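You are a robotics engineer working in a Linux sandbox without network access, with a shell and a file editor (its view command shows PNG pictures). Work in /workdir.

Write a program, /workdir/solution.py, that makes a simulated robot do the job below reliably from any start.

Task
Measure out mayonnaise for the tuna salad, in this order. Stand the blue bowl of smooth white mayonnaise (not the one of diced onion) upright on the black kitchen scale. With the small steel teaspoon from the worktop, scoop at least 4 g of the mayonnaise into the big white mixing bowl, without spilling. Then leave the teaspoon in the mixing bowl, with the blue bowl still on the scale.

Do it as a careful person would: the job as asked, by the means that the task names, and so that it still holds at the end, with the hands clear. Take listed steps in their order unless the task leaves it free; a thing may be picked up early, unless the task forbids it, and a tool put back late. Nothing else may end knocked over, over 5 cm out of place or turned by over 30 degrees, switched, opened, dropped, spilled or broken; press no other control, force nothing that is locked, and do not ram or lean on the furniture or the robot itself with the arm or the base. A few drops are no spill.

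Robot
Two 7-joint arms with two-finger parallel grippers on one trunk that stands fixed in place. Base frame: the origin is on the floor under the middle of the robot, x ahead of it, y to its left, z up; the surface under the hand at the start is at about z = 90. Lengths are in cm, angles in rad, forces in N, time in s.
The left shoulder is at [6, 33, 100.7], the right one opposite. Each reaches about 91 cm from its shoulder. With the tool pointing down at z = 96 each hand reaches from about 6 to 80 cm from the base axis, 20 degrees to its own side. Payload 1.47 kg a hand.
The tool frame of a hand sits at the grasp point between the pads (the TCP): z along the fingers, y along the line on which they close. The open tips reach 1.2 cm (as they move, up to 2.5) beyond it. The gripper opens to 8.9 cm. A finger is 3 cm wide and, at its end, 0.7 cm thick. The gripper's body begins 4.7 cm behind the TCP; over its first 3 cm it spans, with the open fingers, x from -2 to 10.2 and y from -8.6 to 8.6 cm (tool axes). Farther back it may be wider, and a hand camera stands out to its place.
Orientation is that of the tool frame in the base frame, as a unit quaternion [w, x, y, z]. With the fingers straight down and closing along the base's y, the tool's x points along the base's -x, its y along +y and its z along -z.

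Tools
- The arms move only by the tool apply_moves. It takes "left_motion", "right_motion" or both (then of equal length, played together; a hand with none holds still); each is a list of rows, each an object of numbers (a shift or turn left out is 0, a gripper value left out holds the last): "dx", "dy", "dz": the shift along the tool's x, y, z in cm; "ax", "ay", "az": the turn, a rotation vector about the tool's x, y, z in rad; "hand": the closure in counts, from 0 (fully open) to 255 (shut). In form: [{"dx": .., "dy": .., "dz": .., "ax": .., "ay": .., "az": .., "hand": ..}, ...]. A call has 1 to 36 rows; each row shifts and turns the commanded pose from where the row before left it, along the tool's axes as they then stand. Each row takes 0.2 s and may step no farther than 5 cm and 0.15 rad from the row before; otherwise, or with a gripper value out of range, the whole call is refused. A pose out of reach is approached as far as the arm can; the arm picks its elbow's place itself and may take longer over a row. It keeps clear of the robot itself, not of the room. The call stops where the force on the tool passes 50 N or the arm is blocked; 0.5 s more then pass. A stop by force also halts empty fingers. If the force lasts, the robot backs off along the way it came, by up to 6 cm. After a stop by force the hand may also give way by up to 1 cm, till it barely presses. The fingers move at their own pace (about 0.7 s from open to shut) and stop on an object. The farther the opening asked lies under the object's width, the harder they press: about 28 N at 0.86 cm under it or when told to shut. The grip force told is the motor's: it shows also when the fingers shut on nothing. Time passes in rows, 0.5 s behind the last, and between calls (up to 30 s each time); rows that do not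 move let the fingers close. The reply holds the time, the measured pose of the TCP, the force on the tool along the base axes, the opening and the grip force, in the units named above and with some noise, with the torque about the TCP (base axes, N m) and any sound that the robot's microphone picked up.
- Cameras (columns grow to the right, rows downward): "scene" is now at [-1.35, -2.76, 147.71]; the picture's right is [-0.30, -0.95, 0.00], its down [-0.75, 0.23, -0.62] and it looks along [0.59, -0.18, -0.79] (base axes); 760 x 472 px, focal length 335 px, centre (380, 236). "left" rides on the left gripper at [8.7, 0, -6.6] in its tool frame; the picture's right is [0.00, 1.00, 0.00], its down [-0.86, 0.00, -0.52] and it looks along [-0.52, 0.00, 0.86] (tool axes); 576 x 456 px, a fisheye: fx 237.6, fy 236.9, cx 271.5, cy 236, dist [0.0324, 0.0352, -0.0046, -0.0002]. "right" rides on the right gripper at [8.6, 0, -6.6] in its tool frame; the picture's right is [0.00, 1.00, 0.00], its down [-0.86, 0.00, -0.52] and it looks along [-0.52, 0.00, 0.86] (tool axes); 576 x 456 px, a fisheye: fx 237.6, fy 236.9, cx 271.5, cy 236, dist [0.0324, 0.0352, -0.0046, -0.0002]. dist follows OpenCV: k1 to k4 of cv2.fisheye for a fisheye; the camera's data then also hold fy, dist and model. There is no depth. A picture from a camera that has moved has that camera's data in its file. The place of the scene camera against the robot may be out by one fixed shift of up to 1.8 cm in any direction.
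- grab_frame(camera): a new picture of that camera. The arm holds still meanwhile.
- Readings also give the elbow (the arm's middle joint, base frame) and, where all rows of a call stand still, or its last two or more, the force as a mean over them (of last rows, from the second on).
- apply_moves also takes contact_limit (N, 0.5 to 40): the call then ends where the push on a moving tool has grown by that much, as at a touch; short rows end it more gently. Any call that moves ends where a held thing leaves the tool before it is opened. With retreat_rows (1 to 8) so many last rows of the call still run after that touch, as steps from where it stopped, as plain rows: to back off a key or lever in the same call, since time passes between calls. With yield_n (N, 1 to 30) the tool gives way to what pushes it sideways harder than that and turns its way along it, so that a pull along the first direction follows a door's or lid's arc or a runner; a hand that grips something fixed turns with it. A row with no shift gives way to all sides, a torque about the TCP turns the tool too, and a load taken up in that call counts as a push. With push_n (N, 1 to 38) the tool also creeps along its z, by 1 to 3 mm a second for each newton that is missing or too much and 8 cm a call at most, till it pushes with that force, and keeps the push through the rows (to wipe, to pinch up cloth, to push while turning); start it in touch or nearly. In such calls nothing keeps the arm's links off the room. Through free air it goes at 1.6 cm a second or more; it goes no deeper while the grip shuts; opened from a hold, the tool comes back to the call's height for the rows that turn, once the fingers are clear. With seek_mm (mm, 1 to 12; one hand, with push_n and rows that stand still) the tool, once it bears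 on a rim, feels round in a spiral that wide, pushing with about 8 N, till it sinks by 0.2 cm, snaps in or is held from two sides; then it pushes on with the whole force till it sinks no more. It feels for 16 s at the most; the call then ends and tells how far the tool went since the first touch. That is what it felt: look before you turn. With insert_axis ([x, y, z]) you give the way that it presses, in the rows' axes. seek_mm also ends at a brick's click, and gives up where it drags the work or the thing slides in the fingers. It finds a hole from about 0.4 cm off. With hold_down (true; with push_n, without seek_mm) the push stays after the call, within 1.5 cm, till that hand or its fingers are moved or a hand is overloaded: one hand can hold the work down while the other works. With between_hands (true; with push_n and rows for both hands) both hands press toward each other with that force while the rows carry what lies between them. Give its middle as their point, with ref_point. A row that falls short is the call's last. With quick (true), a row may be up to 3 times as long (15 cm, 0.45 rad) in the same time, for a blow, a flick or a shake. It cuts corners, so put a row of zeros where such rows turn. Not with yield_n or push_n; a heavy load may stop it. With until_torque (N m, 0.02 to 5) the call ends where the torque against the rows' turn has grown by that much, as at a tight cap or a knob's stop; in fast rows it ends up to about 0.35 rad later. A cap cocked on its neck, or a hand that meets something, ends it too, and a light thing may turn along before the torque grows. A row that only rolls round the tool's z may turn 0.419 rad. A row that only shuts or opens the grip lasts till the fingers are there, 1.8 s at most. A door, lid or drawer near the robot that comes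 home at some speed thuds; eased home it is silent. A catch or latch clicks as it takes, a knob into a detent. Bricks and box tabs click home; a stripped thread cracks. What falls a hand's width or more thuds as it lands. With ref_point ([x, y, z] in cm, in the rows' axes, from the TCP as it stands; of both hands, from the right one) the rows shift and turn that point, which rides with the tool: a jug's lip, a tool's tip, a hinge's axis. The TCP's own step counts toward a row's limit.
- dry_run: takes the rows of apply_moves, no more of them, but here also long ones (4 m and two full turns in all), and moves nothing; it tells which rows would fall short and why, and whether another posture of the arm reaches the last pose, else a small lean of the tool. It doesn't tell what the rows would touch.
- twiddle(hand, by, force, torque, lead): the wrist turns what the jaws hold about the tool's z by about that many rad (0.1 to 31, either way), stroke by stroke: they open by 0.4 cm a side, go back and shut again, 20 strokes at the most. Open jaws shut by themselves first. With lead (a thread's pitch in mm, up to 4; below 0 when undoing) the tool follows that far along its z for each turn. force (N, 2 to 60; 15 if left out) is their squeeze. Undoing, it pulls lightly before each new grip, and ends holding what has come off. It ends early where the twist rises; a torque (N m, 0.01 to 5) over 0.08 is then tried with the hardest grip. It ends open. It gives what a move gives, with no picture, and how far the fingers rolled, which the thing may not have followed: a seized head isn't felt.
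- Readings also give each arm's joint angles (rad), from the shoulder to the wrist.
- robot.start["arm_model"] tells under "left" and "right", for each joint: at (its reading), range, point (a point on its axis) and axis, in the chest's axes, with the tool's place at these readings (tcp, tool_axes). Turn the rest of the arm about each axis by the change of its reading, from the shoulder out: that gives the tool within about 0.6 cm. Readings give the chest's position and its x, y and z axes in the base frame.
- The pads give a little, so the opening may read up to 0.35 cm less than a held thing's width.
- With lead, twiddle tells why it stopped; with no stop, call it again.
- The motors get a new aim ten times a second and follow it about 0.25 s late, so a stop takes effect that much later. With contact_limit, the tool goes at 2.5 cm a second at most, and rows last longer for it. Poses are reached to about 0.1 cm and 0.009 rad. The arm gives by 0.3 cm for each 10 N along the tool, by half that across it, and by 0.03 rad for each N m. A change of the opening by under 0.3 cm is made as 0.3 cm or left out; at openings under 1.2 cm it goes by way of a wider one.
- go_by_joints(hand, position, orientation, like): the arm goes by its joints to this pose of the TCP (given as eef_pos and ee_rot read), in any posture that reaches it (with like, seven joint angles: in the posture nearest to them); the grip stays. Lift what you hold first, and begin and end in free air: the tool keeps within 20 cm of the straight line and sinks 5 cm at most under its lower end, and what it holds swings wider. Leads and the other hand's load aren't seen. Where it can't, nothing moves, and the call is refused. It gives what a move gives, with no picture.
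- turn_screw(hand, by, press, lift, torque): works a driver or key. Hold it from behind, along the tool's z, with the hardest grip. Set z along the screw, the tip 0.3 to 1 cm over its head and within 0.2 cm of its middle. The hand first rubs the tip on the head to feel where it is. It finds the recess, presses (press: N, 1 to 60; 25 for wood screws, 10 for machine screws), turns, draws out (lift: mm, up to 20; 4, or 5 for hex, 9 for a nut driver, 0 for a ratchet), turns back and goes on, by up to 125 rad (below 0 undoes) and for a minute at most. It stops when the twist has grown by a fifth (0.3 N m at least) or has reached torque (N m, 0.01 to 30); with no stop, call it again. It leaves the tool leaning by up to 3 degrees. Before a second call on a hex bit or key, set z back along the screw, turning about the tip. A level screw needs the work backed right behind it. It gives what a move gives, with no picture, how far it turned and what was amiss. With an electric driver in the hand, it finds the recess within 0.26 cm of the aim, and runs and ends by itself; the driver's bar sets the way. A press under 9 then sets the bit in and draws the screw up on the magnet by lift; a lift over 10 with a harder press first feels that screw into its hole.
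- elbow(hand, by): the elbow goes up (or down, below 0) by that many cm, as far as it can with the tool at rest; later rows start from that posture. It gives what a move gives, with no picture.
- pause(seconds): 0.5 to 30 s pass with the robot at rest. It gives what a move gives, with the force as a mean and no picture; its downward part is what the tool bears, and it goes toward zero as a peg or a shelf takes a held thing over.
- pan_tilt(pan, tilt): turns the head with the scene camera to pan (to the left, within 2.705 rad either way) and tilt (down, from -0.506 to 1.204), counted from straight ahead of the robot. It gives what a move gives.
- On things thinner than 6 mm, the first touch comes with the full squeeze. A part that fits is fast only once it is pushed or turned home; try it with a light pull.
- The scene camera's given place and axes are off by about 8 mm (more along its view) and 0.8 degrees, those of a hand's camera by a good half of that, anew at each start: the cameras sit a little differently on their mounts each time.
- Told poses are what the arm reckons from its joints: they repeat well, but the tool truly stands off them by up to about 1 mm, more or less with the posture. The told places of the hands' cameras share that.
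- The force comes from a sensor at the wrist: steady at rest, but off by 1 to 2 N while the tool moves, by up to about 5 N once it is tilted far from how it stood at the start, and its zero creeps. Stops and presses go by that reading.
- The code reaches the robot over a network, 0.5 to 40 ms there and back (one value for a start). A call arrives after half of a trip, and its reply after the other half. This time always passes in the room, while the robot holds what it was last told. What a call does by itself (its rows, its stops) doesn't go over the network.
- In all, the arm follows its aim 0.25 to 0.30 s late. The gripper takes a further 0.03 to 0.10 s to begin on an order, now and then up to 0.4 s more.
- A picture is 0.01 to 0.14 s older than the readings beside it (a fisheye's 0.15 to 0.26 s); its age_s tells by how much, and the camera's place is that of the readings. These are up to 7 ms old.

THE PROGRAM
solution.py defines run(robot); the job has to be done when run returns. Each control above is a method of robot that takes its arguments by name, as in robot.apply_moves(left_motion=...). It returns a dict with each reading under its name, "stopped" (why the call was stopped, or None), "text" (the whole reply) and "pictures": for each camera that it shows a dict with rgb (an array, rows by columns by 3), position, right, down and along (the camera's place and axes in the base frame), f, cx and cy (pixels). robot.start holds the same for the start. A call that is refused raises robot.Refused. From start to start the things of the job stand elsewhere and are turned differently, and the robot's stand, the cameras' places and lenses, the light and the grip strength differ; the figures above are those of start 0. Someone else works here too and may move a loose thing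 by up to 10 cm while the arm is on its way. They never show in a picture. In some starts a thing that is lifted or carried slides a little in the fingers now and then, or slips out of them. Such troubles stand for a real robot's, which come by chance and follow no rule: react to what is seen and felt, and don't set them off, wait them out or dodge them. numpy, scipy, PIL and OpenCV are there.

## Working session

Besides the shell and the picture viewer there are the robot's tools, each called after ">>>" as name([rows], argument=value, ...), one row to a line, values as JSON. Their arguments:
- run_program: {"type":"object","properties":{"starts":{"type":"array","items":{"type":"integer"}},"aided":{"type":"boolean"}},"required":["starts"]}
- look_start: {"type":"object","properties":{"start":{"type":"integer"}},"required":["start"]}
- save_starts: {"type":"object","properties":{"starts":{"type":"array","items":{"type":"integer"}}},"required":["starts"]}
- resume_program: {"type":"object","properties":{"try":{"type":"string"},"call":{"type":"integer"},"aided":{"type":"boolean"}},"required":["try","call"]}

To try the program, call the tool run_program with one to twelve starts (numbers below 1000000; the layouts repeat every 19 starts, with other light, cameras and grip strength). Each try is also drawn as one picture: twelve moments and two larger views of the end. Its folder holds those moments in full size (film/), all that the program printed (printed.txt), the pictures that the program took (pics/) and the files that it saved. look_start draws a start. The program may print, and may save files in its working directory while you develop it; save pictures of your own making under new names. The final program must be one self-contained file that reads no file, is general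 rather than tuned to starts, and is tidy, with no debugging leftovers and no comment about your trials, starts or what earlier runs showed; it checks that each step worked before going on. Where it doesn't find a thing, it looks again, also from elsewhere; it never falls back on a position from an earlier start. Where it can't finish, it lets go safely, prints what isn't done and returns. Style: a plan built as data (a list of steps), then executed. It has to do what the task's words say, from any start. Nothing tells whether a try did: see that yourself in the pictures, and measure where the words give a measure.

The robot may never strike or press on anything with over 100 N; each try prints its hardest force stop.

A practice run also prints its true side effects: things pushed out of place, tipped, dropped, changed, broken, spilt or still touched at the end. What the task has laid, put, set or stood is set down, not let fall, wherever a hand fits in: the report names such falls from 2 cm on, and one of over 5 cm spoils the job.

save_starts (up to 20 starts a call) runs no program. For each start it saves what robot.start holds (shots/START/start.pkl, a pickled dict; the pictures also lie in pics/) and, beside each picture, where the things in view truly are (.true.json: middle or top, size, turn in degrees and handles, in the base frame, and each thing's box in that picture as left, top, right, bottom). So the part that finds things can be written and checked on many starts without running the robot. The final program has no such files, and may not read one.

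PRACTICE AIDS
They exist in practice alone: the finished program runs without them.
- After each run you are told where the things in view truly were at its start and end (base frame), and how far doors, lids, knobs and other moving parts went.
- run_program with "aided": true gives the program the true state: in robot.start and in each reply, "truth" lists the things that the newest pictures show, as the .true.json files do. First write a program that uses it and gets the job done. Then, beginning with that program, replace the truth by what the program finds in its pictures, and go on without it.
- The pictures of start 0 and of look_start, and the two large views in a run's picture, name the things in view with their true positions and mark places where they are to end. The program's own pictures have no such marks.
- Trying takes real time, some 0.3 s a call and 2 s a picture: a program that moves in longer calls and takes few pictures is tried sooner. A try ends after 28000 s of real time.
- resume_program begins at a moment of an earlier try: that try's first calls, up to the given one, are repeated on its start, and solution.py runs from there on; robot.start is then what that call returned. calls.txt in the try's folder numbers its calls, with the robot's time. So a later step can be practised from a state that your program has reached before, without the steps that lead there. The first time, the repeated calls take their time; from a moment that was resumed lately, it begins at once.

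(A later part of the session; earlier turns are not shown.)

View /workdir/tmp/verify048.png

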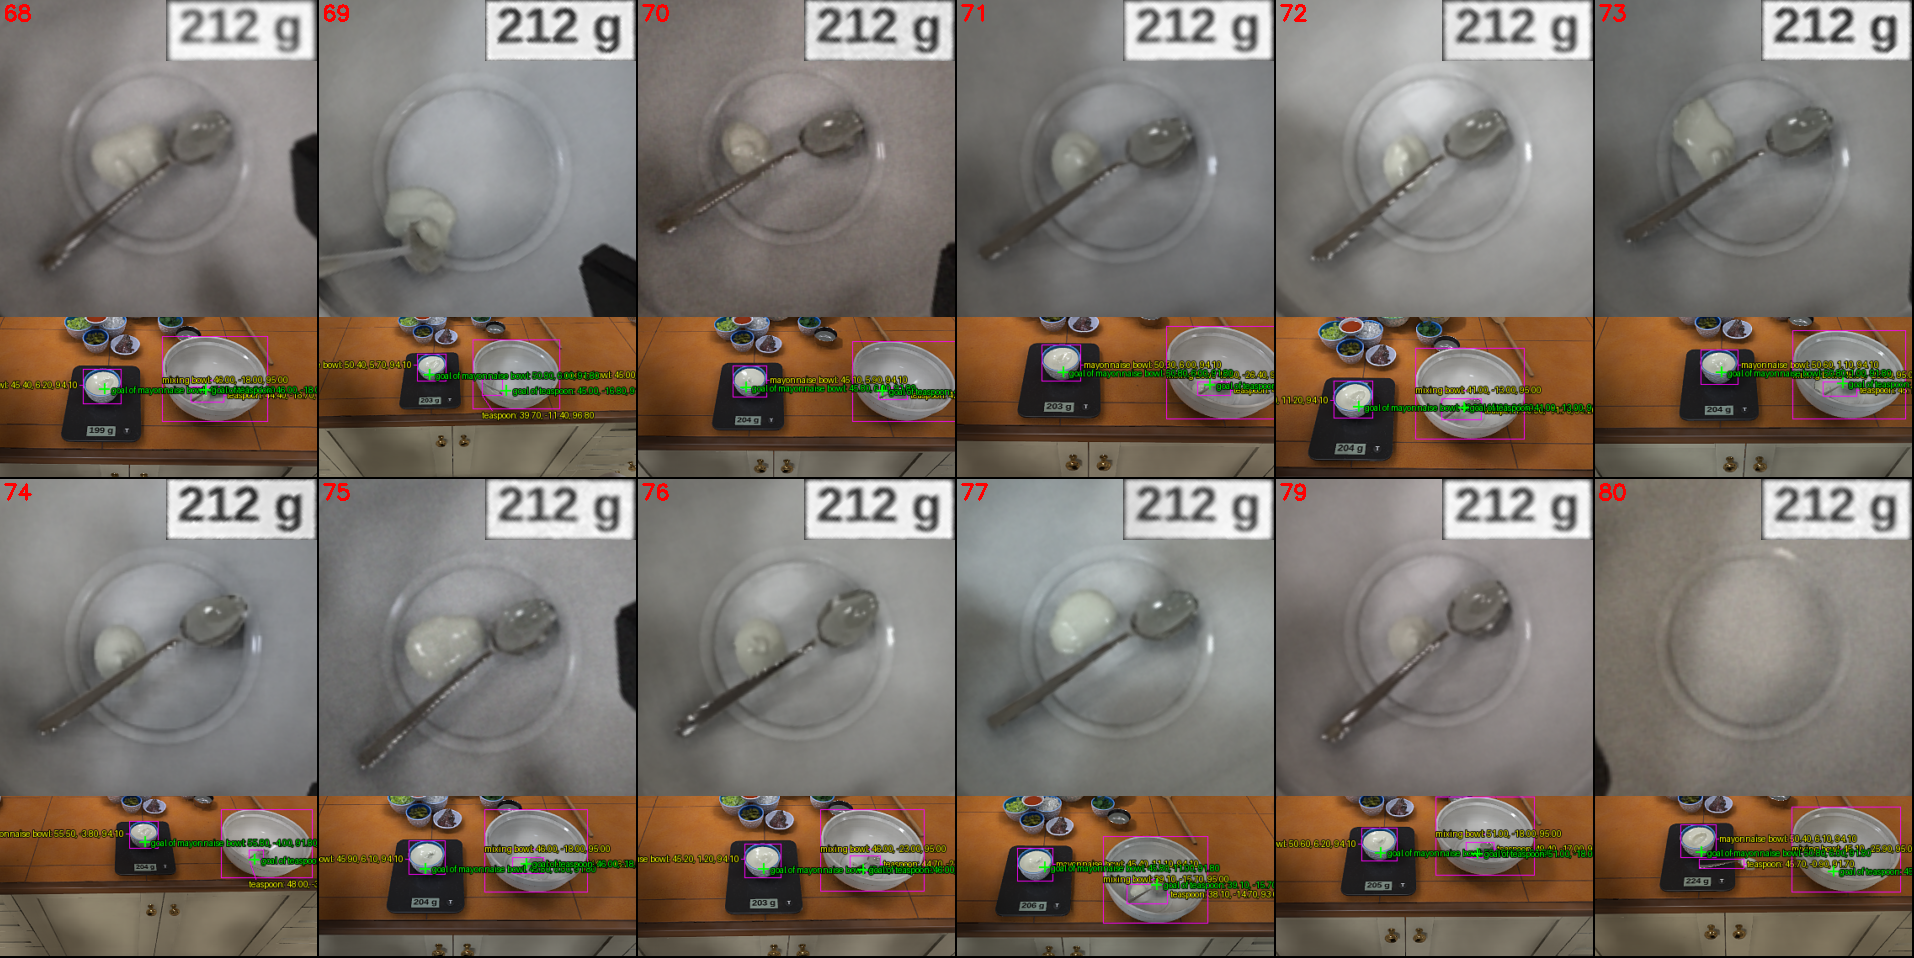

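View /workdir/runs/048_start80/film.png

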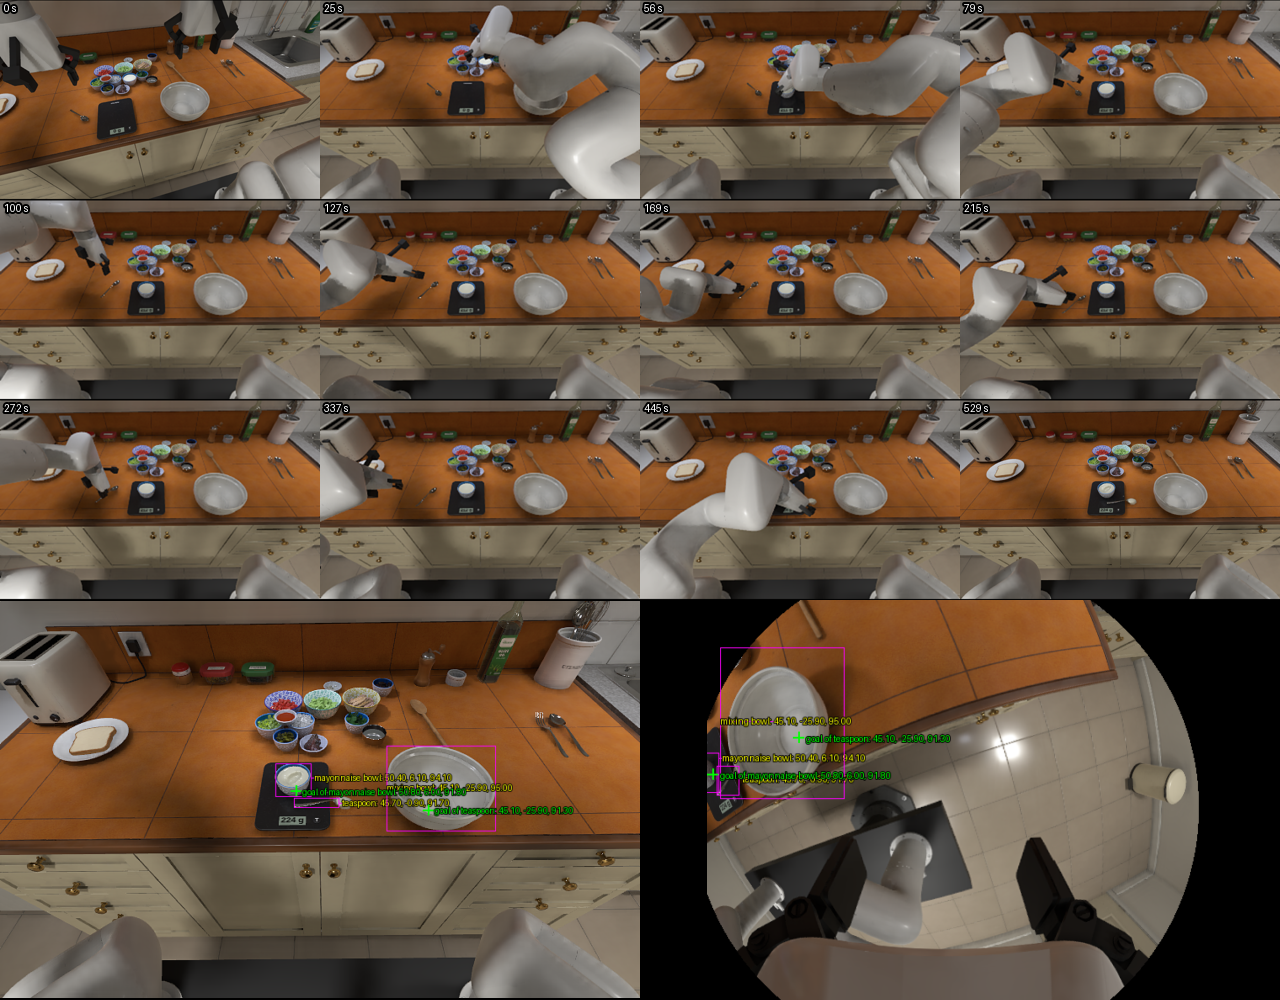

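```bash
cd /workdir && cat src/a_head.py src/h_spoon.py
```

```text
"""Weigh out mayonnaise: blue bowl onto the scale, spoonfuls into the mixing bowl, spoon left there.

Lengths are in cm and angles in degrees, in the robot's base frame unless said otherwise.
"""
from collections import Counter
from collections.abc import Callable
from dataclasses import dataclass, replace
from functools import cached_property
from itertools import product

import cv2
import numpy as np
from scipy import ndimage
from scipy.spatial.transform import Rotation

WORKTOP = 90.0
UP = np.array([0.0, 0.0, 1.0])

MAYO_RADIUS, MAYO_HEIGHT = 4.15, 4.7
MIXING_RADIUS, MIXING_HEIGHT, MIXING_FLOOR = 10.9, 10.0, 1.0
SCALE_HALF, SCALE_HEIGHT = (11.0, 8.5), 1.8
PAN_OFFSET, DISPLAY_OFFSET, DISPLAY_HALF = 1.8, -8.6, (1.2, 3.0)
SPOON_MIDDLE, HEAD_OFFSET, HEAD_HALF = 0.8, 4.6, (2.28, 1.39)


class Trouble(Exception):
    """A step did not work out as it should."""


class Setback(Trouble):
    """What an earlier step had achieved no longer holds."""


# ---------------------------------------------------------------------------- geometry

def turn(axis, degrees):
    return Rotation.from_euler(axis, degrees, degrees=True).as_matrix()


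def aim(heading, lean=0.0):
    """Tool axes: the camera's side faces `heading`, the fingers lean that way from straight down."""
    return turn("z", heading) @ turn("y", -lean) @ np.diag([1.0, -1.0, -1.0])


def towards(heading):
    return np.array([np.cos(np.radians(heading)), np.sin(np.radians(heading)), 0.0])


def bearing(vector):
    return float(np.degrees(np.arctan2(vector[1], vector[0])))


def wrap(degrees):
    return (degrees + 180.0) % 360.0 - 180.0


def at_height(point, z):
    return np.array([point[0], point[1], z], float)


def apart(a, b):
    """Horizontal distance."""
    return np.linalg.norm(np.asarray(a)[..., :2] - np.asarray(b)[..., :2], axis=-1)


def angle_between(axes_a, axes_b):
    return float(np.degrees(Rotation.from_matrix(axes_a.T @ axes_b).magnitude()))


def ellipse(half_x, half_y, count=72):
    angles = np.linspace(0, 2 * np.pi, count, endpoint=False)
    return np.stack([half_x * np.cos(angles), half_y * np.sin(angles), np.zeros(count)], -1)


def rectangle(half_x, half_y, count=16, share=0.85):
    """Points along the four sides, short of the corners."""
    run = np.linspace(-share, share, count)
    return np.array([point for s in (-1, 1) for t in run
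                     for point in ((s * half_x, t * half_y, 0), (t * half_x, s * half_y, 0))])


def climb(score, start, steps, rounds=5):
    """Pattern search for the nearest maximum; the steps halve each round, and a step of 0 fixes its value."""
    best, steps = np.array(start, float), np.array(steps, float)
    moves = np.array([move for move in product(*[(-1, 0, 1) if step else (0,) for step in steps])
                      if 0 < np.abs(move).sum() <= 2])
    value = score(best)
    for _ in range(rounds):
        for _ in range(12):
            values = [score(best + move * steps) for move in moves]
            if max(values) <= value + 1e-9:
                break
            best, value = best + moves[int(np.argmax(values))] * steps, max(values)
        steps /= 2
    return best, value


@dataclass
class Thing:
    """Where something is: the middle of its top (or rim), how it is turned, and its radius if round."""
    place: np.ndarray
    heading: float = 0.0
    pitch: float = 0.0
    roll: float = 0.0
    radius: float = 0.0

    @property
    def axes(self):
        (c, s, _), (run, rise, _), (flat, tilt, _) = towards(self.heading), towards(self.pitch), towards(self.roll)
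        side, up = np.array([-s, c, 0]), np.array([-c * rise, -s * rise, run])
        return np.array([[c * run, s * run, rise], flat * side + tilt * up, flat * up - tilt * side])

    def points(self, local):
        return self.place + np.asarray(local, float) @ self.axes


# ---------------------------------------------------------------------------- picking up the teaspoon

SPOON_LEAN, SPOON_OPENING, ROLLING_OPENING = 45.0, 2.0, 1.4
FINGER_MARGIN = 0.4
STEADY_ROLL = 9.0  # a handle that is pinched more aslant than this rolls over between the pads


class Surroundings:
    """A plan of the worktop round the spoon: how far each place is from other things and from the edge."""

    def __init__(self, kitchen, views):
        self.kitchen, self.cell, spoon = kitchen, 0.5, kitchen.things[SPOON]
        self.grid = plan_grid(at_height(spoon.place, WORKTOP), 60.0, self.cell)
        seen = np.array([view.sample(view.seen, self.grid) > 0.9 for view in views])
        bare = (seen & np.array([view.sample(view.foreign(), self.grid) < 0.65 for view in views])).any(axis=0)
        for point in spoon.points(handle_point(np.arange(-7.0, 7.0))):
            bare |= apart(self.grid, point) < 2.2
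        bare = ndimage.binary_opening(ndimage.binary_closing(bare), iterations=2)
        bare &= kitchen.surface(self.grid, 0) == WORKTOP
        worktop = np.zeros(bare.shape, np.uint8)
        if bare.any():
            cv2.fillConvexPoly(worktop, cv2.convexHull(cv2.findNonZero(bare.astype(np.uint8))), 1)
        strange = (worktop > 0) & seen.any(axis=0) & ~bare & (kitchen.surface(self.grid, 3.0) == WORKTOP)
        self.from_strange = ndimage.distance_transform_edt(~ndimage.binary_opening(strange, iterations=4)) * self.cell
        self.from_anything = ndimage.distance_transform_edt(bare) * self.cell

    def admit(self, tcp, tool):
        """Whether the spoon's hand can get to a pose and stays clear of everything there."""
        arm = self.kitchen.spoon_arm
        hand, body = (tcp + points(SPOON_OPENING) @ tool.T for points in (hand_points, body_points))
        cells = (hand - self.grid[0, 0]).T[:2] / self.cell
        room = ndimage.map_coordinates(self.from_strange, cells, order=1, mode="nearest")
        return ((body[:, 2] > self.kitchen.surface(body, 0.8)).all()
                and ((hand[:, 2] > WORKTOP + 8) | (room > 1.5)).all()
                and arm.reaches(tcp, tool) and arm.reaches(tcp + 3.5 * UP, tool))

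    def free_spot(self, near, shoulder):
        """The nearest place in easy reach where the spoon can be turned right round, or None."""
        awkward = np.maximum(np.abs(apart(self.grid, shoulder) - 52) - 7, 0)
        best = peak(np.minimum(self.from_anything, 11.5) - 0.1 * apart(self.grid, near) - 0.5 * awkward)
        return self.grid[best] if self.from_anything[best] > 7 and awkward[best] < 6 else None


@dataclass
class Pinch:
    """A way to take the handle: where along it, with what lean, and whether the camera faces away from the head."""
    along: float
    lean: float
    flip: float = 0.0

    def plan(self, kitchen, margin=FINGER_MARGIN):
        """The tool's pose with the pads as far down beside the handle as the ground allows, and how far that is."""
        spoon = kitchen.things[SPOON]
        roll = np.radians(spoon.roll) if abs(spoon.roll) > STEADY_ROLL else 0.0
        rolled = Rotation.from_rotvec(roll * spoon.axes[0]).as_matrix()
        tool = rolled @ aim(spoon.heading + self.flip, self.lean)
        tcp = spoon.points(handle_point(self.along)) - tool @ (-PAD_HALF * np.clip(self.lean / 20, -1, 1), 0, SHUT_TIP)
        fingers = tcp + np.vstack(finger_parts(0.8) + finger_parts(SPOON_OPENING)) @ tool.T
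        depth = min(1.1, (fingers[:, 2] - kitchen.surface(fingers, margin)).min() - 0.08)
        return tcp - depth * rolled @ UP, tool, depth

    def possible(self, kitchen, surroundings, margin=FINGER_MARGIN):
        tcp, tool, depth = self.plan(kitchen, margin)
        return depth > 0.45 and surroundings.admit(tcp, tool)


def spoon_still_there(kitchen):
    """Checks on the spoon from close by: on its handle alone if the head is buried or behind the hand."""
    view, before = kitchen.spoon_arm.look(), kitchen.things[SPOON]
    behind = view.sample(view.seen, before.points(SPOON_OUTLINE[0, :40])).mean() < 0.3
    spoon = refit_spoon(view, before, behind or kitchen.buried(before))
    log('refit', spoon, spoon and spoon.roll, dbg())  # DEBUG
    if not spoon:
        raise Trouble("the teaspoon is no longer where it was")
    kitchen.things[SPOON] = spoon
    return spoon


def hover_over_spoon(kitchen, pinch):
    tcp, tool, _ = pinch.plan(kitchen)
    kitchen.spoon_arm.grip(SPOON_OPENING)
    kitchen.spoon_arm.travel(tcp + 3.5 * UP, tool)
    return spoon_still_there(kitchen)


def pinch_spoon(kitchen, pinch):
    arm, (tcp, tool, depth) = kitchen.spoon_arm, pinch.plan(kitchen)
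    log('pinch', pinch, depth)  # DEBUG
    if depth < 0:
        raise Trouble("there is no room for the fingers beside the teaspoon")
    if arm.feel((tcp + 2 * UP, tool), (tcp, tool), limit=4) and arm.tcp[2] > tcp[2] + depth - 0.3:
        raise Trouble("a finger met something beside the teaspoon")
    spoon = spoon_still_there(kitchen)
    arm.take(SPOON, (0.45, 1.2))
    arm.hold = Hold.of(replace(spoon, roll=spoon.roll * (abs(spoon.roll) > STEADY_ROLL)), *arm.pose)


def clear_height(kitchen, tcp, tool):
    """The least height for this pose at which the hand and the spoon in it stay well above everything."""
    arm = kitchen.spoon_arm
    body = np.vstack([hand_points(arm.opening), arm.hold.in_tool(SPOON_OUTLINE[0] - 0.8 * UP)]) @ tool.T
    return (kitchen.surface(tcp + body, 1.5) + 1.2 - body[:, 2]).max()


def carry_spoon(kitchen, head_place, heading):
    """Takes the spoon, level, to a place, no higher than is needed to clear what stands in between."""
    arm = kitchen.spoon_arm
    (start, start_tool), (goal, goal_tool) = arm.pose, arm.hold.pose(head_place, heading)
    twist = Rotation.from_matrix(start_tool.T @ goal_tool).as_rotvec()
    way = [(start + share * (goal - start), start_tool @ Rotation.from_rotvec(share * twist).as_matrix())
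           for share in np.linspace(0, 1, 25)]
    height = max(clear_height(kitchen, *pose) for pose in way)
    arm.move((at_height(start, max(height, start[2])), start_tool), (at_height(goal, max(height, goal[2])), goal_tool),
             (goal, goal_tool), speed=10.0)


def lay_spoon_down(arm, height):
    arm.feel((at_height(arm.tcp, height), arm.tool), limit=2.5, speed=1.5)
    arm.release(SPOON_OPENING)
    arm.move((arm.tcp - 4 * arm.tool[:, 2], arm.tool), speed=5.0)


def lay_spoon_below(kitchen):
    """Lays the spoon on whatever is under it."""
    arm = kitchen.spoon_arm
    underside = arm.hold.lying(*arm.pose).points([(-6.9, 0, -0.8), (0, 0, 0.2), (HEAD_OFFSET, 0, -0.8), (6.9, 0, 0)])
    lay_spoon_down(arm, arm.tcp[2] - (underside[:, 2] - kitchen.surface(underside, 0)).min())


def room_to_turn(kitchen, views):
    """The spoon's surroundings and a free spot in them; looks ahead of the arm as well if these views show none."""
    arm = kitchen.spoon_arm
    for aside in (None, -8, 10):
        if aside is not None:
            views = views + arm.look_from_both_sides(arm.shoulder + (48, aside, 0))
        surroundings = Surroundings(kitchen, views)
        spot = surroundings.free_spot(kitchen.things[SPOON].place, arm.shoulder)
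        if spot is not None:
            return surroundings, spot + 2.2 * UP
    raise Trouble("there is no room to turn the teaspoon")


def steep_pinch(kitchen, surroundings):
    """A way to take the spoon from above, with room to spare if there is any, and as near to its middle as can be."""
    arm, spoon = kitchen.spoon_arm, kitchen.things[SPOON]
    flips = (0, 180) if abs(wrap(spoon.heading - arm.outward(spoon.place))) < 135 else (180, 0)
    for spare, along, lean, flip in product((0.3, 0), (-1.5, -3.0, 0.0, -4.5, -5.7), (0, 10, -10, 20, -20, 35), flips):
        pinch = Pinch(along, lean + (-spoon.pitch if flip else spoon.pitch), flip)
        if pinch.possible(kitchen, surroundings, FINGER_MARGIN + spare):
            return pinch
    raise Trouble("the fingers cannot get at the teaspoon")


def turn_spoon(kitchen, surroundings, spot):
    """Lays the spoon flat under the free spot, with its handle toward the arm."""
    arm, spoon, pinch = kitchen.spoon_arm, kitchen.things[SPOON], steep_pinch(kitchen, surroundings)
    outward = arm.outward(spot)
    wrist = [wrap(heading + pinch.flip - outward) for heading in (spoon.heading, outward - (45 if pinch.flip else 25))]
    turning = [(Thing(spot, heading).points(SPOON_HEAD), heading)
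               for heading in outward - pinch.flip + np.linspace(*wrist, 6)]
    log('turn spoon', pinch, spot, wrist)  # DEBUG
    hover_over_spoon(kitchen, pinch)
    pinch_spoon(kitchen, pinch)
    try:
        carry_spoon(kitchen, *turning[0])
        arm.move(*[arm.hold.pose(*place) for place in turning], speed=8.0)
    finally:
        if arm.held:
            lay_spoon_below(kitchen)


def rolling_poses(kitchen):
    """The tool's poses at the end of the upturned spoon's handle, slanting from one side to the other."""
    spoon = kitchen.things[SPOON]
    point = Thing(spoon.place - 0.1 * UP, spoon.heading, *UPSIDE_DOWN).points(handle_point(-5.6))
    poses = []
    for slant in np.radians(np.linspace(35, -42, 7)):
        tool = Rotation.from_rotvec(slant * towards(spoon.heading)).as_matrix() @ aim(spoon.heading)
        tcp = point - (SHUT_TIP - 0.5) * tool[:, 2]
        fingers = tcp + np.vstack(finger_parts(ROLLING_OPENING)) @ tool.T
        rise = (kitchen.surface(fingers, FINGER_MARGIN) + 0.08 - fingers[:, 2]).max()
        poses.append((tcp + max(0, rise) * UP, tool))
    return poses


def roll_spoon_over(kitchen):
    """Pinched aslant, the handle twists flat between the pads; slanting back then brings the hollow side up."""
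    arm = kitchen.spoon_arm
    hover_over_spoon(kitchen, Pinch(-5.0, 20.0))
    poses = rolling_poses(kitchen)
    raised = [(tcp + 1.2 * UP, tool) for tcp, tool in poses]
    arm.grip(ROLLING_OPENING)
    arm.move((poses[0][0] - 3 * poses[0][1][:, 2], poses[0][1]), speed=8.0)
    arm.feel(poses[0], limit=4)
    arm.grip(0.0)
    try:
        if arm.opening < 0.15:
            raise Trouble("the fingers missed the upturned teaspoon")
        arm.move(*raised, speed=3.0, turn_rate=25.0)
        arm.feel(poses[-1], limit=2.5, speed=1.5)
    finally:
        arm.grip(ROLLING_OPENING)
        arm.move((arm.tcp - 3 * arm.tool[:, 2], arm.tool), speed=4.0)


def pick_up_spoon(kitchen):
    """Takes the end of the handle, the fingers slanting along it; first betters how the spoon lies if need be."""
    arm = kitchen.choose_spoon_arm()
    spoon, views = kitchen.locate_spoon()
    surroundings, pinch = Surroundings(kitchen, views), Pinch(-4.0, SPOON_LEAN + spoon.pitch)
    flat = spoon.pitch == 0
    handy = (flat or kitchen.buried(spoon)) and abs(wrap(spoon.heading - arm.outward(spoon.place))) < 100
    upside_down = flat and np.less(*resting_matches(views, spoon))
    log('upside', upside_down, flat and np.array(resting_matches(views, spoon)))  # DEBUG
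    if handy and upside_down and all(surroundings.admit(*pose) for pose in rolling_poses(kitchen)):
        roll_spoon_over(kitchen)
    elif (handy and not upside_down and pinch.possible(kitchen, surroundings)
          and abs(hover_over_spoon(kitchen, pinch).roll) < STEADY_ROLL):
        pinch_spoon(kitchen, pinch)
        kitchen.spoon_in_use, kitchen.shakes_left = True, []
        arm.move((arm.tcp + 3 * UP, arm.tool), speed=4.0)
        if kitchen.buried(spoon):
            carry_spoon(kitchen, kitchen.things[BLUE_BOWL].place + 2.5 * UP, spoon.heading)
    else:
        turn_spoon(kitchen, *room_to_turn(kitchen, views))


def spoon_in_hand(kitchen):
    if kitchen.spoon_arm.held:
        kitchen.spoon_arm.look()
    return kitchen.spoon_arm.held == SPOON
```

```bash
cd /workdir && cat src/f_kitchen.py src/i_scoop.py src/z_plan.py
```

```text
# ---------------------------------------------------------------------------- what the robot knows

BLUE_BOWL, MIXING_BOWL, SCALE, SPOON = "blue bowl", "mixing bowl", "scale", "teaspoon"
SEARCH_MIDDLE, SEARCH_HALF = np.array([54.0, 0.0, WORKTOP]), (34.0, 50.0)
MIXING_PROFILE = (4.6, 6.8, 8.3, 9.3, 10.0), (MIXING_FLOOR, 2.6, 4.2, 6.6, MIXING_HEIGHT)


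class Kitchen:
    """The two arms, where each thing was last seen, and how far the scooping has got."""

    def __init__(self, robot):
        self.robot = robot
        self.things, readings = {}, dict(robot.start)
        self.arms = [Arm(robot, side, readings, self.things) for side in ("left", "right")]
        self.spoon_arm, self.bowl_arm = self.arms
        self.spoon_in_use = False
        self.weights, self.shakes_left = [], []
        self.grams_given = 0.0

    @property
    def grams_taken(self):
        return self.weights[0] - self.weights[-1] if self.weights else 0

    def choose_spoon_arm(self):
        """Changes arms if the other one is much nearer to the teaspoon; readies one and takes the other aside."""
        place = self.things[SPOON].place
        if apart(self.bowl_arm.shoulder, place) < apart(self.spoon_arm.shoulder, place) - 15:
            self.spoon_arm, self.bowl_arm = self.bowl_arm, self.spoon_arm
        self.bowl_arm.park()
        self.spoon_arm.rise()
        self.spoon_arm.grip(FULL_OPENING)
        return self.spoon_arm

    def on_scale(self, points, margin=0.0):
        if SCALE not in self.things:
            return False
        scale = self.things[SCALE]
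        return within((points - scale.place) @ turn("z", scale.heading), 0, np.add(SCALE_HALF, margin))

    def ground(self, points, margin=0.0):
        """The height of the worktop or the scale under points."""
        return WORKTOP + SCALE_HEIGHT * self.on_scale(points, margin)

    def surface(self, points, margin):
        """The greatest height of the worktop, the scale and the two bowls within `margin` of points."""
        bowl, from_middle = self.things[BLUE_BOWL], apart(points, self.things[MIXING_BOWL].place)
        in_mixing_bowl = WORKTOP + np.interp(from_middle + margin, *MIXING_PROFILE)
        return np.maximum.reduce([self.ground(points, margin),
                                  bowl.place[2] * (apart(points, bowl.place) < MAYO_RADIUS + margin),
                                  in_mixing_bowl * (from_middle < MIXING_RADIUS + margin)])

    def spot(self, name, view, near, half, heading=None):
        """Looks for a thing in one view and remembers it if it is there."""
        if name == SCALE:
            thing = find_scale(view, near, half, heading)
        elif name == MIXING_BOWL:
            thing = find_mixing_bowl(view, near, half)
        elif name == SPOON:
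            thing = glimpse_spoon(view, near, half)
        else:
            smooth = np.max(half) > MAYO_RADIUS and not self.spoon_in_use
            thing = find_mayonnaise(view, at_height(near, self.ground(near) + MAYO_HEIGHT), half, smooth)
            if thing and self.ground(thing.place) != self.ground(near):
                rim = at_height(thing.place, self.ground(thing.place) + MAYO_HEIGHT)
                thing = find_mayonnaise(view, rim, 4.0, smooth)
        log('spot', name, thing, dbg())  # DEBUG
        if thing:
            self.things[name] = thing
        return thing

    def spot_again(self, name, view):
        """Looks for a thing where it was, then as far round that place as someone may have moved it."""
        before = self.things[name]
        return self.spot(name, view, before.place, 12.0, before.heading)

    def weigh(self, view):
        """Returns what the scale shows, if the view makes it out, and notes it unless something has been added."""
        scale = self.spot_again(SCALE, view)
        grams = scale and read_scale(view, scale)
        log('weight', grams, dbg())  # DEBUG
        if grams and grams <= max(self.weights, default=grams):
            self.weights.append(grams)
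        return grams

    def overview(self, pan=0.0):
        self.bowl_arm.call("pan_tilt", pan=pan, tilt=0.85)
        return View(self.robot.grab_frame(camera="scene")["pictures"]["scene"])

    def guesses(self, name):
        """Places to look for a thing: where it was and nearby, where the scene camera shows it, then all over."""
        if name in self.things:
            yield self.things[name].place
            yield self.things[name].place + (3.5, 3.5, 0)
        for pan in (0.0, 0.45, -0.45):
            for arm in self.arms:
                arm.park()
            if self.spot(name, self.overview(pan), SEARCH_MIDDLE, SEARCH_HALF):
                yield self.things[name].place
        for y, x in product((24, 0, -24), (-12, 12)):
            yield SEARCH_MIDDLE + (x, y, 0)

    def locate(self, name, height=26.0):
        """Finds a bowl or the scale from above with the hand's camera; returns it and the view."""
        for guess in self.guesses(name):
            for _ in range(2):
                view = self.bowl_arm.look_down_on(guess, height)
                thing = self.spot(name, view, guess, 14.0)
                if not thing:
                    break
                if apart(thing.place, guess) < 6:
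                    return thing, view
                guess = thing.place
        raise Trouble(f"the {name} was not found")

    def buried(self, spoon):
        return clearance(spoon.points(SPOON_HEAD), self.things[BLUE_BOWL]) < -1.2

    def may_lean_in(self, name, near):
        return self.spoon_in_use and apart(near, self.things[name].place) < 15

    def spoon_in(self, views, near):
        """The teaspoon in these views: in the mayonnaise, flat on the ground if that fits, or propped up."""
        if self.may_lean_in(BLUE_BOWL, near):
            spoon = find_leaning_spoon(views, self.things[BLUE_BOWL], *IN_BLUE_BOWL)
            if spoon and self.buried(spoon):
                return spoon
        spoon = find_spoon(views, near, 13.0)
        if not spoon:
            mixing = self.may_lean_in(MIXING_BOWL, near) and self.spot_again(MIXING_BOWL, views[0])
            return find_leaning_spoon(views, mixing, *IN_MIXING_BOWL) if mixing else None
        under_end, under_head = (self.ground(point) for point in spoon.points([handle_point(-6.9), SPOON_HEAD]))
        flat = Thing(at_height(spoon.place, min(under_end, under_head) + SPOON_MIDDLE), spoon.heading)
        if spoon.place[2] < WORKTOP + SPOON_MIDDLE + 0.1 or (
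                under_end == under_head and abs(spoon.place[2] - flat.place[2]) < 1.0
                and max(resting_matches(views, flat)) > 0.9 * spoon_match(views, spoon.points(SPOON_OUTLINE))):
            spoon = fit_spoon(views, flat)[0]
        return replace(spoon, roll=0.0)

    def locate_spoon(self):
        """Finds the teaspoon from three places above it; returns it and the views."""
        for guess in self.guesses(SPOON):
            for _ in range(2):
                views = [self.spoon_arm.look_down_on(guess), *self.spoon_arm.look_from_both_sides(guess)]
                spoon = self.spoon_in(views, guess)
                log('find spoon', spoon, dbg())  # DEBUG
                if not spoon:
                    break
                self.things[SPOON] = spoon
                if apart(spoon.place, guess) < 7:
                    return spoon, views
                guess = spoon.place
        raise Trouble("the teaspoon was not found")


def survey(kitchen):
    for arm in kitchen.arms:
        arm.park()
        if not arm.calibrate():
            arm.look_down_on(arm.shoulder + (45, 0, 0))
            arm.calibrate()
            arm.park()
    view = kitchen.overview()
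    for name in (SCALE, MIXING_BOWL, BLUE_BOWL):
        if not kitchen.spot(name, view, SEARCH_MIDDLE, SEARCH_HALF):
            kitchen.locate(name)
    if not kitchen.spot(SPOON, view, SEARCH_MIDDLE, SEARCH_HALF):
        kitchen.locate_spoon()


def all_found(kitchen):
    return len(kitchen.things) == 4


# ---------------------------------------------------------------------------- scooping

GRAMS_WANTED = 4
GRAMS_SPARE = 2  # for the display's rounding and the film that stays on the spoon
DOLLOP_PER_GRAM = 1.0  # square cm of the mixing bowl that a gram covers when heaped; spread thin, 2.5 times that
SHAKES = (6.0, 9.0, 10.0)  # strokes in cm, gentlest first: hard ones work the spoon loose
CARRY_HEIGHT = WORKTOP + MIXING_HEIGHT + 2.5
SWIVEL = -21.0  # off the arm's line, which keeps the wrist away from its stop and its straight posture
# The spoon's head through the blue bowl: cm forward of its middle, cm over its rim, degrees of dip.
SCOOP_STROKE = ((-1.4, 3.0, 55), (-1.4, 0.5, 55), (-1.3, -1.8, 55), (0.3, -2.2, 30), (0.5, -0.6, 15), (0.4, 1.8, 0))


def scoop_stroke(kitchen):
    arm, bowl = kitchen.spoon_arm, kitchen.things[BLUE_BOWL]
    heading = arm.outward(bowl.place) + SWIVEL
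    return [arm.hold.pose(bowl.place + forward * towards(heading) + over * UP, heading, dip)
            for forward, over, dip in SCOOP_STROKE]


def look_into_blue_bowl(kitchen):
    if not bowl_seen_on_pan(kitchen, kitchen.spoon_arm.look()):
        raise Setback("the blue bowl is no longer on the middle of the scale")


def fill_spoon(kitchen):
    """Draws the spoon through the mayonnaise, lifts it well clear, and reads the scale."""
    arm, bowl = kitchen.spoon_arm, kitchen.things[BLUE_BOWL]
    heading = arm.outward(bowl.place) + SWIVEL
    carry_spoon(kitchen, bowl.place - 7.5 * towards(heading) + 2.5 * UP, heading)
    look_into_blue_bowl(kitchen)
    arm.move(scoop_stroke(kitchen)[0], speed=12.0)
    look_into_blue_bowl(kitchen)
    stroke = scoop_stroke(kitchen)
    kitchen.shakes_left = list(SHAKES)
    if arm.feel(*stroke, limit=4, speed=2.0, turn_rate=17.0):
        arm.move((arm.tcp + 4.5 * UP, arm.tool), stroke[-1], speed=3.0, turn_rate=17.0)
    for swivel in (0, -25, 10):
        carry_spoon(kitchen, at_height(kitchen.things[BLUE_BOWL].place, CARRY_HEIGHT), heading + swivel)
        if kitchen.weigh(arm.look()):
            break


def carry_spoon_over_mixing_bowl(kitchen):
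    arm = kitchen.spoon_arm
    for _ in range(3):
        place = kitchen.things[MIXING_BOWL].place
        outward = arm.outward(place)
        carry_spoon(kitchen, at_height(place - 4 * towards(outward), CARRY_HEIGHT), outward + SWIVEL)
        mixing = kitchen.spot_again(MIXING_BOWL, arm.look())
        if not mixing:
            arm.park()
            kitchen.locate(MIXING_BOWL, 32.0)
            kitchen.bowl_arm.park()
        elif apart(mixing.place, place) < 2.5:
            return mixing
    raise Trouble("the mixing bowl is no longer where it was")


def tipping_poses(kitchen, mixing):
    """From level to just past upright in the mixing bowl, by a half turn of the wrist that the arm can make."""
    arm = kitchen.spoon_arm
    outward = arm.outward(mixing.place)
    dip = arm.hold.lean - np.clip(100 - arm.hold.lean, SPOON_LEAN, FLATTEST_LEAN)
    for short, swivel in product((2.3, 4.0, 5.5), (SWIVEL, SWIVEL / 2)):
        spot = mixing.place - short * towards(outward) + 1.2 * towards(outward + 90)
        poses = [arm.hold.pose(at_height(spot, CARRY_HEIGHT - 6.0 * share), outward + swivel, dip * share, -180 * share)
                 for share in np.linspace(0, 1, 10)]
        poses = [(at_height(tcp, max(tcp[2], clear_height(kitchen, tcp, tool))), tool) for tcp, tool in poses]
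        if arm.would_reach(poses):
            log('tipping', short, swivel)  # DEBUG
            return poses
    raise Trouble("the mixing bowl is out of reach")


def measure_dollop(kitchen):
    """Reckons what lies in the mixing bowl twice: from its size, and from the scale less what clings to the spoon."""
    arm = kitchen.spoon_arm
    view = arm.look()
    kitchen.spot_again(MIXING_BOWL, view)
    clinging = 1.1 * arm.hold.lump_area(view, *arm.pose) ** 1.5
    by_size, by_scale = dollop_area(view, kitchen.things[MIXING_BOWL]) / DOLLOP_PER_GRAM, kitchen.grams_taken - clinging
    kitchen.grams_given = max(min(by_size, by_scale), max(by_size, by_scale) / 2.5)
    log('dollop', by_size, 'cling', clinging, 'given', kitchen.grams_given); DEBUG.clear()  # DEBUG
    if clinging < 1 and by_size > by_scale - GRAMS_SPARE:
        kitchen.shakes_left = []


def empty_spoon(kitchen):
    """Shakes the mayonnaise off the upright spoon and looks at what lies below."""
    arm = kitchen.spoon_arm
    mixing = carry_spoon_over_mixing_bowl(kitchen)
    poses = tipping_poses(kitchen, mixing)
    arm.move(*poses, speed=10.0)
    stroke = kitchen.shakes_left.pop(0)
    log('shake', stroke)  # DEBUG
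    up, down = (dict(zip(("dx", "dy", "dz"), map(float, rise * arm.tool[2]))) for rise in (stroke, -stroke))
    arm.play([up, down] * 12 + [{}] * 2, quick=True)
    aside = 6.5 * towards(arm.outward(mixing.place) + SWIVEL - 90)
    arm.move(*poses[-2::-1], (poses[0][0] + aside, poses[0][1]), speed=10.0)
    measure_dollop(kitchen)


def scoop_mayonnaise(kitchen):
    if not kitchen.spoon_arm.held:
        raise Setback("the teaspoon has to be picked up again")
    kitchen.bowl_arm.park()
    if not kitchen.shakes_left:
        fill_spoon(kitchen)
    empty_spoon(kitchen)


def enough_scooped(kitchen):
    """A spoon that has slipped into the mixing bowl has brought its whole load there."""
    if spoon_lies_in_mixing_bowl(kitchen):
        kitchen.grams_given = max(kitchen.grams_given, kitchen.grams_taken)
    return kitchen.grams_given >= GRAMS_WANTED + GRAMS_SPARE


def leave_spoon(kitchen):
    """Rests the spoon's head on the mixing bowl's bottom, its handle close over the wall, and lets go."""
    arm = kitchen.spoon_arm
    if not arm.held:
        raise Setback("the teaspoon has to be picked up again")
    mixing = carry_spoon_over_mixing_bowl(kitchen)
    heading = arm.outward(mixing.place)
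    head_place = at_height(mixing.place + 2.2 * towards(heading - 15), WORKTOP + MIXING_FLOOR + 0.8)
    tcp, tool = arm.hold.pose(head_place, heading, 26.0)
    arm.move((tcp + 6 * UP - 1.5 * towards(heading), tool), (tcp + 2.5 * UP, tool), speed=8.0)
    arm.look()
    tcp, tool = arm.hold.pose(head_place, heading, 26.0)
    arm.move((tcp + 2 * UP, tool), speed=8.0)
    lay_spoon_down(arm, tcp[2])


def spoon_lies_in_mixing_bowl(kitchen):
    if kitchen.spoon_arm.held:
        return False
    kitchen.choose_spoon_arm()
    spoon, views = kitchen.locate_spoon()
    kitchen.spot_again(MIXING_BOWL, views[0])
    return clearance(spoon.points(SPOON_HEAD), kitchen.things[MIXING_BOWL]) < -3


# ---------------------------------------------------------------------------- the plan

@dataclass
class Step:
    """`action` is repeated, `attempts` times at the most, until `check` finds the goal reached."""
    goal: str
    action: Callable
    check: Callable
    attempts: int


PLAN = [
    Step("find the scale, both bowls and the teaspoon", survey, all_found, 2),
    Step("stand the blue bowl on the scale", stand_bowl_on_scale, bowl_stands_on_scale, 8),
    Step("pick up the teaspoon", pick_up_spoon, spoon_in_hand, 16),
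    Step("scoop at least 4 g of mayonnaise into the mixing bowl", scoop_mayonnaise, enough_scooped, 10),
    Step("leave the teaspoon in the mixing bowl", leave_spoon, spoon_lies_in_mixing_bowl, 4),
    Step("have the blue bowl still on the scale", stand_bowl_on_scale, bowl_stands_on_scale, 3),
]


def execute(plan, kitchen):
    """Works through the plan, from its top again after a setback; returns the steps that are not done."""
    index, attempts = 0, Counter()
    while index < len(plan) and attempts[index] <= plan[index].attempts:
        step, following = plan[index], index
        try:
            if step.check(kitchen):
                index += 1
                continue
            if attempts[index] < step.attempts:
                step.action(kitchen)
        except (Trouble, kitchen.robot.Refused) as trouble:
            print(f"While trying to {step.goal}: {trouble}.")
            log('TROUBLE', trouble)  # DEBUG
            kitchen.robot.grab_frame(camera='scene')  # DEBUG
            if 'not found' in str(trouble): break  # DEBUG
            following = 0 if isinstance(trouble, Setback) else index
        attempts[index] += 1
        index = following
    return plan[index:]


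def clear_hands(kitchen):
    """Sets down whatever is still held and takes both hands aside."""
    for arm in kitchen.arms:
        try:
            if arm.held == BLUE_BOWL:
                set_bowl_down(arm)
            elif arm.held == SPOON:
                lay_spoon_below(kitchen)
            arm.park()
        except Trouble as trouble:
            print(f"While clearing the {arm.side} hand: {trouble}.")


def run(robot):
    kitchen = Kitchen(robot)
    not_done = execute(PLAN, kitchen)
    clear_hands(kitchen)
    if not_done:
        print("Not done: " + "; ".join(step.goal for step in not_done) + ".")
    else:
        print(f"Done: the scale lost {kitchen.grams_taken} g; the mixing bowl holds about {kitchen.grams_given:.0f} g.")
```

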